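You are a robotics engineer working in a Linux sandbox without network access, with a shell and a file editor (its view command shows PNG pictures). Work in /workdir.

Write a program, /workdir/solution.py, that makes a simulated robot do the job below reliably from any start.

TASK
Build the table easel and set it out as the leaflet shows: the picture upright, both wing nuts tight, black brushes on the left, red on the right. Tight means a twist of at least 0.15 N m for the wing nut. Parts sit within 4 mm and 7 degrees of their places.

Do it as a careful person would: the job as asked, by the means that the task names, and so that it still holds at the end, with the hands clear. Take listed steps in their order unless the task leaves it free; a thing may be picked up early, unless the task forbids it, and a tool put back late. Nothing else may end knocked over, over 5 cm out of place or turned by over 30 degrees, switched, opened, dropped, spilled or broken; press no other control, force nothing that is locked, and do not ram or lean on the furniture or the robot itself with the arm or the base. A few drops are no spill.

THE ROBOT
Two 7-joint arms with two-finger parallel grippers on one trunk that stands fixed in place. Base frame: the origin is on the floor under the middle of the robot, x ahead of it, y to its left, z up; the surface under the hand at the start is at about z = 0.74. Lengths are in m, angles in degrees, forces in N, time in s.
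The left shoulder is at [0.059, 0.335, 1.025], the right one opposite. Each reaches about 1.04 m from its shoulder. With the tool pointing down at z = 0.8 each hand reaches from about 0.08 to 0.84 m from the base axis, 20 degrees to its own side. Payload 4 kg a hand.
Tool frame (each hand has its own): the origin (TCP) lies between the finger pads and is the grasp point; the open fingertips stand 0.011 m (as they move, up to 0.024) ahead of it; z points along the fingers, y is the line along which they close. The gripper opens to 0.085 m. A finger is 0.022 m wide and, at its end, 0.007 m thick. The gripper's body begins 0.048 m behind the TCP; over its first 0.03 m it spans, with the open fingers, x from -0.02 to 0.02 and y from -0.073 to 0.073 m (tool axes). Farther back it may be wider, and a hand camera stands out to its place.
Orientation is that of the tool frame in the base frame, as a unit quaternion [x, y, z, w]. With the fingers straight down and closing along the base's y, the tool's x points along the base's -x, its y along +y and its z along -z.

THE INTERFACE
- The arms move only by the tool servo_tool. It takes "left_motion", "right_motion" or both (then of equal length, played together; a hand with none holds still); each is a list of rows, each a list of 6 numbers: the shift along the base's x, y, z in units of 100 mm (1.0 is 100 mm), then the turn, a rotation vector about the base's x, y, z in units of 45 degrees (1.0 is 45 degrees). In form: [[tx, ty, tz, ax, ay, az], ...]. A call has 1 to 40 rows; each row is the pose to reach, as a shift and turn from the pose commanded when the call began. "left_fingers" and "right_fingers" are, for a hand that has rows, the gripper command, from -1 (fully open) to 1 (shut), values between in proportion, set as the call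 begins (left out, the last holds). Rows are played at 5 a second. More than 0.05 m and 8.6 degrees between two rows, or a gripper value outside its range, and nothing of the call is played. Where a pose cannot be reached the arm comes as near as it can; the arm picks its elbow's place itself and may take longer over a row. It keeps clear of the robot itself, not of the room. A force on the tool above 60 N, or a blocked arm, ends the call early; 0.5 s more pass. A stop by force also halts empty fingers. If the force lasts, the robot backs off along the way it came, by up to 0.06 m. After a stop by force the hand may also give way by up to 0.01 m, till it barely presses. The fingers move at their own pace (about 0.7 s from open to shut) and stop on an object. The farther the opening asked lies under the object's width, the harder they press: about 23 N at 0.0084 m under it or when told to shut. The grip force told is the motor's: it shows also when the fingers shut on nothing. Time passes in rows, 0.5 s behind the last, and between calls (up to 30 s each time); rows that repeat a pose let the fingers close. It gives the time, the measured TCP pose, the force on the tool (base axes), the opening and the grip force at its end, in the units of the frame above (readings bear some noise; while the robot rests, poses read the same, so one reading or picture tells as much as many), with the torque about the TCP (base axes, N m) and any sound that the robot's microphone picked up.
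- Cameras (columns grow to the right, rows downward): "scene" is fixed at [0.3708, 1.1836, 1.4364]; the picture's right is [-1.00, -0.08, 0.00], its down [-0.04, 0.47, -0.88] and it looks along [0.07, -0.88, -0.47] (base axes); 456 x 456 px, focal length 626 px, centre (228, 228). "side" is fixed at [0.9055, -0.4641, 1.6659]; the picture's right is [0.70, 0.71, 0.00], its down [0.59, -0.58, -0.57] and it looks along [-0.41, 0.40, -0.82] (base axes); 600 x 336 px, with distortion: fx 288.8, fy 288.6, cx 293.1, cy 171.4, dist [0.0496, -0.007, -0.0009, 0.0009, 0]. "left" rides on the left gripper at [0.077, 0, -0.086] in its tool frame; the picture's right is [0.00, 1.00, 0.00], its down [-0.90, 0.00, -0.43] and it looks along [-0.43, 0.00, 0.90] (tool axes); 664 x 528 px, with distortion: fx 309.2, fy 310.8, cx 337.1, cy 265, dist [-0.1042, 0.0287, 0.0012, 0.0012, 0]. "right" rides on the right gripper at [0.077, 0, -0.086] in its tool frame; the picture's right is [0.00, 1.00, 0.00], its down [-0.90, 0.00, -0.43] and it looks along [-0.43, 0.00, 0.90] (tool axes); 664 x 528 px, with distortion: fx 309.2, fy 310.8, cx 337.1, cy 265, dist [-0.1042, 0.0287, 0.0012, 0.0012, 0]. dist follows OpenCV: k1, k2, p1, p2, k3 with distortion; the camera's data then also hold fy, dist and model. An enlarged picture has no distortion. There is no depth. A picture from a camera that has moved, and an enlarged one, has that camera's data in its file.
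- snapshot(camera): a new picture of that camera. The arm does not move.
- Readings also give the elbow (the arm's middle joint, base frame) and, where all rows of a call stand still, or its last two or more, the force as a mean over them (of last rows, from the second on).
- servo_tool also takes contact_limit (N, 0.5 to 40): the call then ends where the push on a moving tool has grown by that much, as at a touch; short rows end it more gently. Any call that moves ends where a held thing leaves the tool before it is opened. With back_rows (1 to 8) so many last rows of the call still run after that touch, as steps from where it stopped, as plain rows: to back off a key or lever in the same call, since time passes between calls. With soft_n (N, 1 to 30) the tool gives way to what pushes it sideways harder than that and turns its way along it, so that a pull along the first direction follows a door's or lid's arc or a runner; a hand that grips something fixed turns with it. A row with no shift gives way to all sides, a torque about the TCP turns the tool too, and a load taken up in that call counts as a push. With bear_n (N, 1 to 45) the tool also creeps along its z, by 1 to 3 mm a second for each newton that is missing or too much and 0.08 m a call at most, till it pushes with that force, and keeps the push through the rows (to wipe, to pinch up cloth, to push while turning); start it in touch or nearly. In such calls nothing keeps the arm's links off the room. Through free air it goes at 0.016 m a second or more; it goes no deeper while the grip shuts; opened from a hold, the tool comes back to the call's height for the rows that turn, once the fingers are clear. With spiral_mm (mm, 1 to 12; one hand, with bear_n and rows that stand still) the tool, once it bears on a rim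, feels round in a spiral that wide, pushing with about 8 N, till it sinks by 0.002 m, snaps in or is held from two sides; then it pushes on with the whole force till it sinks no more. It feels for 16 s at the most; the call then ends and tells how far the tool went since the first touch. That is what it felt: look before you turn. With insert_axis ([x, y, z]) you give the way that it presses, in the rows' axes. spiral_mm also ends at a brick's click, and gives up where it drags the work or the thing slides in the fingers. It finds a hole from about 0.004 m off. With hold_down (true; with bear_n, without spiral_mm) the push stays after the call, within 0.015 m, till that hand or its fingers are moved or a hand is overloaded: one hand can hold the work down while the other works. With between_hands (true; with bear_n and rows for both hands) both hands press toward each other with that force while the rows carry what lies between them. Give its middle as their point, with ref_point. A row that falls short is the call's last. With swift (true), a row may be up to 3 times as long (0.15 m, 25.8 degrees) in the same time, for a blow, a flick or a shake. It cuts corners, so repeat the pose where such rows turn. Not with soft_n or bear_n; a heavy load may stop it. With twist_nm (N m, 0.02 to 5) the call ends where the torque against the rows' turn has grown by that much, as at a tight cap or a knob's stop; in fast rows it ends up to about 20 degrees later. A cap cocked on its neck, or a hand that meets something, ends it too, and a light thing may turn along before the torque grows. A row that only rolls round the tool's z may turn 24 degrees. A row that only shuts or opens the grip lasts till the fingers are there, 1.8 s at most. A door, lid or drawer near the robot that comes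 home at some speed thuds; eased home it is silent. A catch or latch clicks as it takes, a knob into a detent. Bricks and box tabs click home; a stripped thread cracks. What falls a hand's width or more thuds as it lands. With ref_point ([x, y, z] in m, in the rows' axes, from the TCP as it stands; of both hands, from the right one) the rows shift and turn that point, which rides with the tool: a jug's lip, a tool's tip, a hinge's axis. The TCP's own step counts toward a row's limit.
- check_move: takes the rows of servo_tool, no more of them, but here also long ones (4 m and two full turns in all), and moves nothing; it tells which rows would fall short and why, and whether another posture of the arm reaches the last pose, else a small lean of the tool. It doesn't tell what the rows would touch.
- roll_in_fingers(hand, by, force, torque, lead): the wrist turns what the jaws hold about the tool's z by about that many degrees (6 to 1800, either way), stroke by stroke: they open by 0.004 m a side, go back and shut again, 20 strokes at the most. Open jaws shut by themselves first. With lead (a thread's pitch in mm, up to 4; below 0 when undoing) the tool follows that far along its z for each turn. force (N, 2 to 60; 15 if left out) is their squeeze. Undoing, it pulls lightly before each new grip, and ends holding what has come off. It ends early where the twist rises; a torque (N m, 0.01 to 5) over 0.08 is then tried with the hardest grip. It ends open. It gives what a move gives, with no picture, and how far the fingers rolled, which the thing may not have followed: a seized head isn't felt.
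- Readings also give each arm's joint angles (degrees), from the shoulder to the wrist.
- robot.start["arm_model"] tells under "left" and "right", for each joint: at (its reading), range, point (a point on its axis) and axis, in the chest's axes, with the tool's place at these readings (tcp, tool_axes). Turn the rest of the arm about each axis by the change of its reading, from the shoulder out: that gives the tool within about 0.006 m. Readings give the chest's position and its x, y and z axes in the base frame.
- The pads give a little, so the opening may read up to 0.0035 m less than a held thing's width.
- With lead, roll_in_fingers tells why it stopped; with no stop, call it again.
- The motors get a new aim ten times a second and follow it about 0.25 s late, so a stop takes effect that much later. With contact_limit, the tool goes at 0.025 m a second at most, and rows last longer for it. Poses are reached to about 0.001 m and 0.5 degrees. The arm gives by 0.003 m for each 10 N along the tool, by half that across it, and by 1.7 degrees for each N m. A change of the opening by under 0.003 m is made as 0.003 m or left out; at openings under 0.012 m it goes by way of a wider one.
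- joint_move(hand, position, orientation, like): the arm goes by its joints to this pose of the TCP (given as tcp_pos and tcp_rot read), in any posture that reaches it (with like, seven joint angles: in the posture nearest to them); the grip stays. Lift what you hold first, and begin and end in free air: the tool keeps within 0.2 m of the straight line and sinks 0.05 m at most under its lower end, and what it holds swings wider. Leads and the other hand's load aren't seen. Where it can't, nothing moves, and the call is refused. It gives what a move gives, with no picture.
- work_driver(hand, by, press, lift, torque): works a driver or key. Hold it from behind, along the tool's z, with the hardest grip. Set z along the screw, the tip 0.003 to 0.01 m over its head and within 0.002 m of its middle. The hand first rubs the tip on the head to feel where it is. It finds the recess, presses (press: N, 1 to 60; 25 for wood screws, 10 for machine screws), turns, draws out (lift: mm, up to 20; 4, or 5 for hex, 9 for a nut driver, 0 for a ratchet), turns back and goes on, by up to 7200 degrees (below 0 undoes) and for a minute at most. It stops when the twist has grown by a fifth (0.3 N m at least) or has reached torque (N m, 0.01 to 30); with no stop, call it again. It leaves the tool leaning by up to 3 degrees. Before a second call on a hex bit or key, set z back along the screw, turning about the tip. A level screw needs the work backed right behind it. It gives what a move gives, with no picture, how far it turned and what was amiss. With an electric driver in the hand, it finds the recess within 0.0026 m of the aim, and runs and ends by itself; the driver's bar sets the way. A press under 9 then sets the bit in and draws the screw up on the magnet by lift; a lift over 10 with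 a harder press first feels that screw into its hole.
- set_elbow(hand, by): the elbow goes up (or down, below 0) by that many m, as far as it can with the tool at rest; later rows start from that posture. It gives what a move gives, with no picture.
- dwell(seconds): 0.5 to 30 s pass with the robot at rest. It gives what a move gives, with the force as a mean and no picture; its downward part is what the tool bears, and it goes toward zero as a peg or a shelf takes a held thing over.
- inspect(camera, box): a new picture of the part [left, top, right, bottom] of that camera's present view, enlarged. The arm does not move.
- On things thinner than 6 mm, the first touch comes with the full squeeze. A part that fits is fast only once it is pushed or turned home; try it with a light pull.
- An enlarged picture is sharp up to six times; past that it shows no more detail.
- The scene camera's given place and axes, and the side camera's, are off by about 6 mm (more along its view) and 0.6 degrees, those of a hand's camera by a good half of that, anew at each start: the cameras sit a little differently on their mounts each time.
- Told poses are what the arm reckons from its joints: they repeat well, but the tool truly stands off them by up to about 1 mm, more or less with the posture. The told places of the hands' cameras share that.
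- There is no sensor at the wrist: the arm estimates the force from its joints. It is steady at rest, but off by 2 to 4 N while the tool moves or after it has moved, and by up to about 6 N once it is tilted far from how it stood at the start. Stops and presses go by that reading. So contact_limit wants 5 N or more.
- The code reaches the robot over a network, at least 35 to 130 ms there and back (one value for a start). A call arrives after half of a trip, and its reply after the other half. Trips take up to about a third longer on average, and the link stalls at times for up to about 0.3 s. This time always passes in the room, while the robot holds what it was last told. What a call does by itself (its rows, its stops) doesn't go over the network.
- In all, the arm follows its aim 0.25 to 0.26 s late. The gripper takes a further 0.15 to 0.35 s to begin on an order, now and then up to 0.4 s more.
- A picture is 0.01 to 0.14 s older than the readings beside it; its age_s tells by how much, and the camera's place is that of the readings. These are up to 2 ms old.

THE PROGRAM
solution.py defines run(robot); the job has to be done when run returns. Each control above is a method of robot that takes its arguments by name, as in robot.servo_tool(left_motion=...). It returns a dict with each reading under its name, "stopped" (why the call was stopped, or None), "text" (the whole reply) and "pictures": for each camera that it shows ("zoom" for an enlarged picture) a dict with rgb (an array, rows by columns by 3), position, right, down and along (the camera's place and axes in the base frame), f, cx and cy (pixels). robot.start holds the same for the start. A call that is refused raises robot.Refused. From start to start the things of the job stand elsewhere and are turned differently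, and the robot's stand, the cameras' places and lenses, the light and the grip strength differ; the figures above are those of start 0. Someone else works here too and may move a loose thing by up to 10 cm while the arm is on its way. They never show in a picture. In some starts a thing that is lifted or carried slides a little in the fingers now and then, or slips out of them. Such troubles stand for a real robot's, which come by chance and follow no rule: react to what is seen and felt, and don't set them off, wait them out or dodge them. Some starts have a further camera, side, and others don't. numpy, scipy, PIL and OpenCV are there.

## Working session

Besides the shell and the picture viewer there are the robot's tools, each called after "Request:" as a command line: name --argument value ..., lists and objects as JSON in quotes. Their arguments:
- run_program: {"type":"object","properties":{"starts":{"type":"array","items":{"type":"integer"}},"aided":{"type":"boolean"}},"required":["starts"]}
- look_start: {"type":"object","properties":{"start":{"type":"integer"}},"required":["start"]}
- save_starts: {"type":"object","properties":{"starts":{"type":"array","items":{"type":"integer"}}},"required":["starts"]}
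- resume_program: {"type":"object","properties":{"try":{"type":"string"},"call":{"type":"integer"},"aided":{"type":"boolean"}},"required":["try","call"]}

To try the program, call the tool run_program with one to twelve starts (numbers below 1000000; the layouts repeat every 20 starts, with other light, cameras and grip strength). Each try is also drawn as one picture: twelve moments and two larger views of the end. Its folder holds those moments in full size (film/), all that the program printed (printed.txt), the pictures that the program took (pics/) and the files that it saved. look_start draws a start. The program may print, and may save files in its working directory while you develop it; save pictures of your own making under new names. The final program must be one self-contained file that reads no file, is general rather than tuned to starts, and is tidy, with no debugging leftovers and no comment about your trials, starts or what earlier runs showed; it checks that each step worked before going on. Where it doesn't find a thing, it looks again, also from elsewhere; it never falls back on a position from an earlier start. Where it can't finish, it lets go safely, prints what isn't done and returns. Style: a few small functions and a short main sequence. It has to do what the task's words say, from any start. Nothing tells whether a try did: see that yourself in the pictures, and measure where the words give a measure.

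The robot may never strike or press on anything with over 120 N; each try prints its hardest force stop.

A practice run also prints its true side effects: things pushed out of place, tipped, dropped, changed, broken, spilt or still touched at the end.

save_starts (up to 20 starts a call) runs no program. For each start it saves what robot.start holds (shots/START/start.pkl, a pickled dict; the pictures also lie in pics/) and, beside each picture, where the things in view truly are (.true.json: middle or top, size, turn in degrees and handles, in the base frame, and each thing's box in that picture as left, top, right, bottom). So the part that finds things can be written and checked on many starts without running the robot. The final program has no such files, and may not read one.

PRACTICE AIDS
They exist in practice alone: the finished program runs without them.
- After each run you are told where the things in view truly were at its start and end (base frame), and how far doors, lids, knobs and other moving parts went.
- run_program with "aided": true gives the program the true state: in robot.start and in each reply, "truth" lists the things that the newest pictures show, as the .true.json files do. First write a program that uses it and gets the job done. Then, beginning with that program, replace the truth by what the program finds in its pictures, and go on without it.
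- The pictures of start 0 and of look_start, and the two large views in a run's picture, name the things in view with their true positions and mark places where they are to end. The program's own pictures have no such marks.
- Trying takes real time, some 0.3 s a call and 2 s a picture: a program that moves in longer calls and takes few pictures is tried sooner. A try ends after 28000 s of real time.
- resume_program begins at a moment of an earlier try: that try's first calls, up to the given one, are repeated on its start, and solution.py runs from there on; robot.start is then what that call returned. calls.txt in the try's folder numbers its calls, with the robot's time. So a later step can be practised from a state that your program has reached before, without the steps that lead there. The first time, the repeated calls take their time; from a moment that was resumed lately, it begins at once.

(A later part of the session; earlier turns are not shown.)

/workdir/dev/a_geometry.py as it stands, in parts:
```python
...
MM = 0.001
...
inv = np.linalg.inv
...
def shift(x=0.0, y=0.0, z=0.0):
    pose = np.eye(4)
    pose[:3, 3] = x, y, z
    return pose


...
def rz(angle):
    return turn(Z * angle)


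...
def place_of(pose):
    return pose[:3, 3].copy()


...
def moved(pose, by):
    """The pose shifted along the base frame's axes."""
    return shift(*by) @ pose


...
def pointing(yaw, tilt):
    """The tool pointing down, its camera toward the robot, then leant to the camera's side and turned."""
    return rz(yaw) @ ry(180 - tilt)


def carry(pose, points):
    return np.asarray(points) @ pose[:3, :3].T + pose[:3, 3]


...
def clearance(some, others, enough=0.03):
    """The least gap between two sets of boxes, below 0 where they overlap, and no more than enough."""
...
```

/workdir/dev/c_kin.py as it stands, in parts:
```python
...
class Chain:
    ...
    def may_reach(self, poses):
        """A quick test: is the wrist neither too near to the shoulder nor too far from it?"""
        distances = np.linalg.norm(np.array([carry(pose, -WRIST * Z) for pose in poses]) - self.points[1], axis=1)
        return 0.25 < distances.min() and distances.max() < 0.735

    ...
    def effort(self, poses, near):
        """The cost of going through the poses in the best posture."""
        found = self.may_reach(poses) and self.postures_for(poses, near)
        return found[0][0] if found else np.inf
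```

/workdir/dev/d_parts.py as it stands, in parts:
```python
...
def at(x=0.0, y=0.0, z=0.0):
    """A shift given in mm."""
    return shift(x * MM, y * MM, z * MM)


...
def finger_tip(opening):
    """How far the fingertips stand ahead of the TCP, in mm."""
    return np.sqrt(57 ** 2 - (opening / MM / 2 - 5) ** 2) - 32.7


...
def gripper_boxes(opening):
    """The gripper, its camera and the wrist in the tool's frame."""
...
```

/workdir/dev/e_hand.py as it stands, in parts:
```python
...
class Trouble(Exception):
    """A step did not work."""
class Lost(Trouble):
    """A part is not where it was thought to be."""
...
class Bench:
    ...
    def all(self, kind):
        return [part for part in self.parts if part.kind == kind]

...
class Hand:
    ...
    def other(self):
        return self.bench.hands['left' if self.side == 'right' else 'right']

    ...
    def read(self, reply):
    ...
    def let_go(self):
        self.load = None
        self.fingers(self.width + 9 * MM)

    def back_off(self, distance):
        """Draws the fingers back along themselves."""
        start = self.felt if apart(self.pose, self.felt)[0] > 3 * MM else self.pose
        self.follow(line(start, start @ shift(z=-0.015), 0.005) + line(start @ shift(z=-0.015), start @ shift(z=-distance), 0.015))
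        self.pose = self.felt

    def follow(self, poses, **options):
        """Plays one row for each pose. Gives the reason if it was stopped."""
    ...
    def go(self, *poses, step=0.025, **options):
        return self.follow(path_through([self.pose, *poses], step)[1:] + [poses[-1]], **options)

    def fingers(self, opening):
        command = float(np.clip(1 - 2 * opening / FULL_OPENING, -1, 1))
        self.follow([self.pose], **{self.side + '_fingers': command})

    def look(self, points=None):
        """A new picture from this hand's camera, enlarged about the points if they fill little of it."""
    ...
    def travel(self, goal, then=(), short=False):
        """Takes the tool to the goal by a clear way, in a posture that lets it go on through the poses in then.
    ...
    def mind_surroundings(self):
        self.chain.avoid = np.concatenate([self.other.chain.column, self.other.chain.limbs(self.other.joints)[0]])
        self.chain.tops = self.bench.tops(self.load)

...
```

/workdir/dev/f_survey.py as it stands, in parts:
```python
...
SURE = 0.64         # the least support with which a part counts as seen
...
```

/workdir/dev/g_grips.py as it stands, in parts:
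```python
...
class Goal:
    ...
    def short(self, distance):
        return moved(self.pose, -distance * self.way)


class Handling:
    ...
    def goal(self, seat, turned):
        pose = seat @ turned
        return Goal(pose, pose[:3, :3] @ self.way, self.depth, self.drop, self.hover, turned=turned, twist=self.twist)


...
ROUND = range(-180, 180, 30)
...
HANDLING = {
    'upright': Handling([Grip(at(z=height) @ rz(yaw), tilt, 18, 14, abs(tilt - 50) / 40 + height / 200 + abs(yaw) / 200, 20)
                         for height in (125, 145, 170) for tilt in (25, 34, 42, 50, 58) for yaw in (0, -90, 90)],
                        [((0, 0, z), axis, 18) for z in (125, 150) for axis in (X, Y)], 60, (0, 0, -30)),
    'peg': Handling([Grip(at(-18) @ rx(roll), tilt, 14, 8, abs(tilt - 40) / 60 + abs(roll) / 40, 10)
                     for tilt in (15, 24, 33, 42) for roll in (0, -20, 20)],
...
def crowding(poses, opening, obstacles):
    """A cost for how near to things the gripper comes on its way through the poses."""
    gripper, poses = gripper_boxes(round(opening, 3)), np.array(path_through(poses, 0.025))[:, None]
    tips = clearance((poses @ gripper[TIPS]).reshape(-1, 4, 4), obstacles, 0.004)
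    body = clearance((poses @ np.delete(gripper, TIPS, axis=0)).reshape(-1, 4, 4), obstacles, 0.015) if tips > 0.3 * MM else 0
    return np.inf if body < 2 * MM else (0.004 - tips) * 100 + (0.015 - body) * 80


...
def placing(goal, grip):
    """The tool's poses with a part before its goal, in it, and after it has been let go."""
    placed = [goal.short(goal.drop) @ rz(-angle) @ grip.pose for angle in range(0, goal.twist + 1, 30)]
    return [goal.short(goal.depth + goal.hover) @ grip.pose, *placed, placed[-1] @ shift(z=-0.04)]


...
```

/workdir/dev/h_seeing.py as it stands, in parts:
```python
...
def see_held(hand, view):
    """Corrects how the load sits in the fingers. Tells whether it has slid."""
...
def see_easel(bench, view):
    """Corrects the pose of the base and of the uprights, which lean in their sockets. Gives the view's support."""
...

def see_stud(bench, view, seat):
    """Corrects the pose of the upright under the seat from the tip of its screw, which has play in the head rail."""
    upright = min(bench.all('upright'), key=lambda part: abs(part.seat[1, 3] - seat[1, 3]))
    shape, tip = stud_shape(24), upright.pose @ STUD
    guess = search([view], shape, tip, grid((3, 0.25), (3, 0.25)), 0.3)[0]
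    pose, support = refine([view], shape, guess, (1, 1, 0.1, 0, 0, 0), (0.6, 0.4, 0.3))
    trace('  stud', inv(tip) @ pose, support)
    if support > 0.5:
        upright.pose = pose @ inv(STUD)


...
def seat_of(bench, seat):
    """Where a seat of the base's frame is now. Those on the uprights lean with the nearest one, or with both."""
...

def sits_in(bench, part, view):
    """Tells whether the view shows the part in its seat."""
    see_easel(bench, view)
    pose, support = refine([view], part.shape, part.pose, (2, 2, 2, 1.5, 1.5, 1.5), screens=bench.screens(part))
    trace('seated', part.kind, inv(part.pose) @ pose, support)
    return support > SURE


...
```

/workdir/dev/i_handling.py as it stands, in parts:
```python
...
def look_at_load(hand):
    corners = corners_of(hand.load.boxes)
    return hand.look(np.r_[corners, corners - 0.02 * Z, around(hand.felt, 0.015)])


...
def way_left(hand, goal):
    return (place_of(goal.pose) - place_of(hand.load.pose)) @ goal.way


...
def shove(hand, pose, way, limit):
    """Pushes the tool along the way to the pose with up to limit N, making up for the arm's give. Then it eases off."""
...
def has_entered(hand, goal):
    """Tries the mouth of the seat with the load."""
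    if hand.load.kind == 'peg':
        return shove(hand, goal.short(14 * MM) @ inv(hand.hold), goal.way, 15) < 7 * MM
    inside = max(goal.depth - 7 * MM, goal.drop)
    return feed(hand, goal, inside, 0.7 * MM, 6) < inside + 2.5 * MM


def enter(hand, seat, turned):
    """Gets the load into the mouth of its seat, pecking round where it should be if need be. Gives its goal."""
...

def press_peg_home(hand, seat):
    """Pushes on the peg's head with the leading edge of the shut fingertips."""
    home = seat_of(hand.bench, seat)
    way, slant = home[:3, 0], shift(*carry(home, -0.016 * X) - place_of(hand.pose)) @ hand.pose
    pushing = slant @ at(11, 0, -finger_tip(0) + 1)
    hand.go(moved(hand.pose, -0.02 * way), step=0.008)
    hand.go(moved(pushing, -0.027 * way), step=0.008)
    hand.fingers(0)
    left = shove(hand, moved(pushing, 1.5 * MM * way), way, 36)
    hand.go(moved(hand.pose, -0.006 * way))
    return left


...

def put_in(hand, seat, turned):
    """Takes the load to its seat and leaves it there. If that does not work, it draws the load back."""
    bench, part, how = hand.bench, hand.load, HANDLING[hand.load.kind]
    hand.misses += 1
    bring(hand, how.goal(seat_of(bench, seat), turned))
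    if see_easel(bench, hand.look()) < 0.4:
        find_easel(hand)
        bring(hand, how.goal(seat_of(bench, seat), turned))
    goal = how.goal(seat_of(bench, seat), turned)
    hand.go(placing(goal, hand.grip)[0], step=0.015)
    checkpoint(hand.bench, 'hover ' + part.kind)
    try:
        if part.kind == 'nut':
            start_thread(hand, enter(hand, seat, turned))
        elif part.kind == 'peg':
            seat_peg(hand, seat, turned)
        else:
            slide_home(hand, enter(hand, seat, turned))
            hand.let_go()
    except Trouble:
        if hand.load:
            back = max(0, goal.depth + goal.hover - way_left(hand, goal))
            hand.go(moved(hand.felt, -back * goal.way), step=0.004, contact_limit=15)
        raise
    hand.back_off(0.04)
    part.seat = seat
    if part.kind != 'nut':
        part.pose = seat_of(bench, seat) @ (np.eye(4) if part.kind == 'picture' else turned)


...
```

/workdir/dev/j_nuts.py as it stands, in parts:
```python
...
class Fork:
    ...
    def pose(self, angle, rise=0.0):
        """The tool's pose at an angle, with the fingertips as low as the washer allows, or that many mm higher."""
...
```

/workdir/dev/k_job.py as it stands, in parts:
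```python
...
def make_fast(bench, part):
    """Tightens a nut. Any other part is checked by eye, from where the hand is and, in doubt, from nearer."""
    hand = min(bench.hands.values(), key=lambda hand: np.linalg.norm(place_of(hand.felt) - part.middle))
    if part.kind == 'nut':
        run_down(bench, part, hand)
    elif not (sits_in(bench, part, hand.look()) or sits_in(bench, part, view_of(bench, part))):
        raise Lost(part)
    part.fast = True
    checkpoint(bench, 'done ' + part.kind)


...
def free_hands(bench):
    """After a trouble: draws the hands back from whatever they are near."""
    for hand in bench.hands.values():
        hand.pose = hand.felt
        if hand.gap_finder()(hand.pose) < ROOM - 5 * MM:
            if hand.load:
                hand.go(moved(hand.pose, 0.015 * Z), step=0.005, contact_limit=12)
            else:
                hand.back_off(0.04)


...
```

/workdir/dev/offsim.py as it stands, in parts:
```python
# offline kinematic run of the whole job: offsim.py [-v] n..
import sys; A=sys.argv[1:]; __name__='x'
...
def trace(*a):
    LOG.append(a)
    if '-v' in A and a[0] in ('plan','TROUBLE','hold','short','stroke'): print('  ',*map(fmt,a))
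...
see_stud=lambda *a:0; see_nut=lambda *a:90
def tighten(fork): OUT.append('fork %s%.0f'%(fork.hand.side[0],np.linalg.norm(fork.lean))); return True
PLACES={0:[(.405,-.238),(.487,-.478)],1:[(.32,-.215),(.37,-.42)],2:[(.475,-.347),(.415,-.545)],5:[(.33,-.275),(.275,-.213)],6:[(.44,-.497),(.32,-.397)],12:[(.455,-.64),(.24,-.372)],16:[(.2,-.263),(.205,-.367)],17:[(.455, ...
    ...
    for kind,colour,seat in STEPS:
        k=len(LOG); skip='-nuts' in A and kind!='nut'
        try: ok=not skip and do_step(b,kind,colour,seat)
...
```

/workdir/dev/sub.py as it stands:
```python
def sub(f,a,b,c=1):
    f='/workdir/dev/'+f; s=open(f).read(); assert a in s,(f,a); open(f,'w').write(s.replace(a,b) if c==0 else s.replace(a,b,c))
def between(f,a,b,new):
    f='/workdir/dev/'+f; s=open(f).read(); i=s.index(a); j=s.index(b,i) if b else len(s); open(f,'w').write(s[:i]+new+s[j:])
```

```bash
cd /workdir; cat > /tmp/e7.py <<'EOF'
exec(open('/workdir/dev/sub.py').read())
sub('i_handling.py',"""        return shove(hand, goal.short(14 * MM) @ inv(hand.hold), goal.way, 15) < 7 * MM
""","""        left = shove(hand, goal.short(13 * MM) @ inv(hand.hold), goal.way, 18)
        see_held(hand, look_at_load(hand))
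        return left < 3 * MM and way_left(hand, goal) < 18 * MM
""")
between('i_handling.py','def press_peg_home','def put_in','''def press_peg_home(hand, peg, seat):
    """Pushes on the peg's head with the leading edge of the shut fingertips, till it meets the upright."""
    home = seat_of(hand.bench, seat)
    way, slant = home[:3, 0], shift(*carry(home, -0.016 * X) - place_of(hand.pose)) @ hand.pose
    pushing = slant @ at(11, 0, -finger_tip(0) + 1)
    hand.go(moved(hand.pose, -0.02 * way), step=0.008)
    hand.go(moved(pushing, -0.027 * way), step=0.008)
    hand.fingers(0)
    for limit in (25, 38):
        beyond = 6 * MM - shove(hand, moved(pushing, 6 * MM * way), way, limit)
        if beyond > -0.5 * MM:
            break
    hand.go(moved(hand.pose, -0.008 * way))
    hand.fingers(0.03)
    if beyond > 5.5 * MM:
        raise Lost(peg)


def hold_upright(hand, upright, busy):
    """Takes the upright by its screw, clear of the other hand's poses, and presses it down so that the base cannot slide."""
    bench, up = hand.bench, upright.pose[:3, 2]
    others, things = np.concatenate([pose @ gripper_boxes(0.025) for pose in busy]), bench.things(upright, hand.other.load)
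    hand.mind_surroundings()
    options = []
    for yaw, tilt in itertools.product(ROUND, (-40, -30, -20, -8, 8, 20, 30, 40)):
        grip = at(z=205) @ rz(yaw) @ pointing(0, tilt) @ at(-8 * np.sign(tilt), 0, -finger_tip(0.006))
        poses = [upright.pose @ at(z=55) @ grip, upright.pose @ grip]
        gap = min(clearance(pose @ gripper_boxes(0.024), others, 0.05) for pose in poses)
        if gap > 0.02 and hand.chain.may_reach(poses):
            options.append((crowding(poses, 0.024, things) + (0.05 - gap) * 40 + abs(tilt) / 30, poses, grip))
    options = [(cost + hand.chain.effort(poses, hand.joints), poses, grip)
               for cost, poses, grip in sorted(options, key=lambda option: option[0])[:50]]
    cost, poses, grip = min(options, key=lambda option: option[0], default=(np.inf, None, None))
    trace('hold', hand.side, cost)
    if not np.isfinite(cost):
        raise Trouble('there is no room to hold the upright')
    hand.fingers(0.024)
    hand.travel(poses[0], poses[1:])
    see_easel(bench, hand.look())
    hand.go(upright.pose @ at(z=30) @ grip, upright.pose @ at(z=4) @ grip, step=0.008)
    hand.fingers(0)
    hand.follow([hand.pose] * 8, bear_n=34, hold_down=True, insert_axis=(-up).tolist())
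    trace('holding', hand.opening * 1000, hand.force, inv(upright.pose) @ hand.felt @ inv(grip))


def seat_peg(hand, seat, turned):
    """Sets the peg into its hole and presses it home, while the other hand holds the upright."""
    peg, upright = hand.load, upright_at(hand.bench, seat)
    hold_upright(hand.other, upright, placing(HANDLING['peg'].goal(seat_of(hand.bench, seat), turned), hand.grip))
    try:
        enter(hand, seat, turned)
        hand.let_go()
        press_peg_home(hand, peg, seat)
    finally:
        hand.other.go(hand.other.felt)
        hand.other.fingers(0.024)
        hand.other.go(moved(hand.other.pose, 0.055 * upright.pose[:3, 2]), step=0.01)


''')
sub('h_seeing.py',"""    upright = min(bench.all('upright'), key=lambda part: abs(part.seat[1, 3] - seat[1, 3]))
""","""    upright = upright_at(bench, seat)
""")
sub('h_seeing.py',"def see_stud(","""def upright_at(bench, seat):
    return min(bench.all('upright'), key=lambda part: abs(part.seat[1, 3] - seat[1, 3]))


def see_stud(""")
sub('h_seeing.py',"def sits_in(bench, part, view):","def sits_in(bench, part, view, enough=SURE):")
sub('h_seeing.py',"    return support > SURE\n","    return support > enough\n")
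sub('k_job.py',"sits_in(bench, part, hand.look()) or","sits_in(bench, part, hand.look(), 0.78) or")
sub('k_job.py',"""            else:
                hand.back_off(0.04)""","""            else:
                hand.fingers(max(hand.opening, 0.024))
                hand.back_off(0.04)""")
sub('offsim.py',"skip='-nuts' in A and kind!='nut'","skip=any(a[1:] in ('nuts','pegs') for a in A) and '-'+kind+'s' not in A")
sub('offsim.py',"def tighten(fork)","""_press=press_peg_home
def press_peg_home(*a):
    OUT.append('hold %s%.1f'%[l for l in LOG if l[0]=='hold'][-1][1:])
    try: _press(*a)
    except Lost: pass
def tighten(fork)""")
EOF
python3 /tmp/e7.py
(python3 dev/offsim.py -pegs 0 1 2 3 4 5 6 7 8 9 > /tmp/o1 2>&1 &  python3 dev/offsim.py -pegs 10 11 12 13 14 15 16 17 18 19 > /tmp/o2 2>&1; wait; cat /tmp/o1 /tmp/o2 | sed 's/cpu.*calls [0-9]*//' | cut -c1-170)
```

```text
0  peg r2.3 hold left2.5 peg r2.0 hold left2.4
1  peg r3.3 hold left2.2 peg r2.8 hold left5.4
2  peg r3.3 hold left3.2 peg r2.0 hold left3.6
3  peg r6.1 peg r4.4 hold left2.5 T:there is no room to hold the u T:there is no room to hold the u peg l6.8 peg l4.3 hold right2.7 T:there is no room to hold the u T:the
4  peg r4.3 hold left2.4 peg r4.4 peg r4.5 hold left3.0 T:there is no room to hold the u T:there is no room to hold the u
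5  peg r5.1 hold left4.6 peg r4.2 peg r4.0 hold left6.4 T:there is no room to hold the u T:there is no room to hold the u
6  peg r4.8 hold left4.8 peg r3.8 peg r4.9 peg r4.4 peg r4.4 peg r4.5 peg r4.6 T:there is no room to hold the u T:there is no room to hold the u peg FAIL
7  peg r3.6 peg r3.7 peg r5.6 hold left2.7 T:there is no room to hold the u T:there is no room to hold the u peg r8.8 hold left1.8
8  peg r3.1 hold left2.3 peg r2.7 hold left5.4
9  peg r2.6 hold left2.5 peg r1.7 hold left3.0
10  peg r2.4 hold left2.5 peg r2.1 hold left2.6
11  peg r5.2 peg r4.4 hold left2.6 T:there is no room to hold the u T:there is no room to hold the u peg r4.5 peg r4.8 peg r4.4 hold left2.8 T:there is no room to hold th
12  peg l8.8 peg l4.5 hold right2.1 T:there is no room to hold the u T:there is no room to hold the u peg l8.3 peg l4.3 hold right1.4 T:there is no room to hold the u T:t
13  peg l7.6 peg r6.3 hold left2.6 T:there is no room to hold the u T:there is no room to hold the u peg l7.1 peg l4.5 hold right2.3 T:there is no room to hold the u T:th
14  peg r3.1 hold left1.9 peg r2.7 hold left4.7
15  peg l7.7 peg l4.0 hold right2.3 T:there is no room to hold the u T:there is no room to hold the u peg l7.2 peg r6.2 hold left3.8 T:there is no room to hold the u T:th
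16  peg l7.8 peg l4.7 hold right2.3 T:there is no room to hold the u T:there is no room to hold the u peg l7.5 peg l4.3 hold right1.7 T:there is no room to hold the u T:t
17  peg r2.4 hold left2.3 peg r1.8 hold left3.0
18  peg r3.3 hold left2.7 peg r3.2 hold left2.9
19  peg l7.6 peg l4.3 hold right2.4 T:there is no room to hold the u T:there is no room to hold the u peg l7.1 peg l4.4 hold right1.7 T:there is no room to hold the u T:t
```

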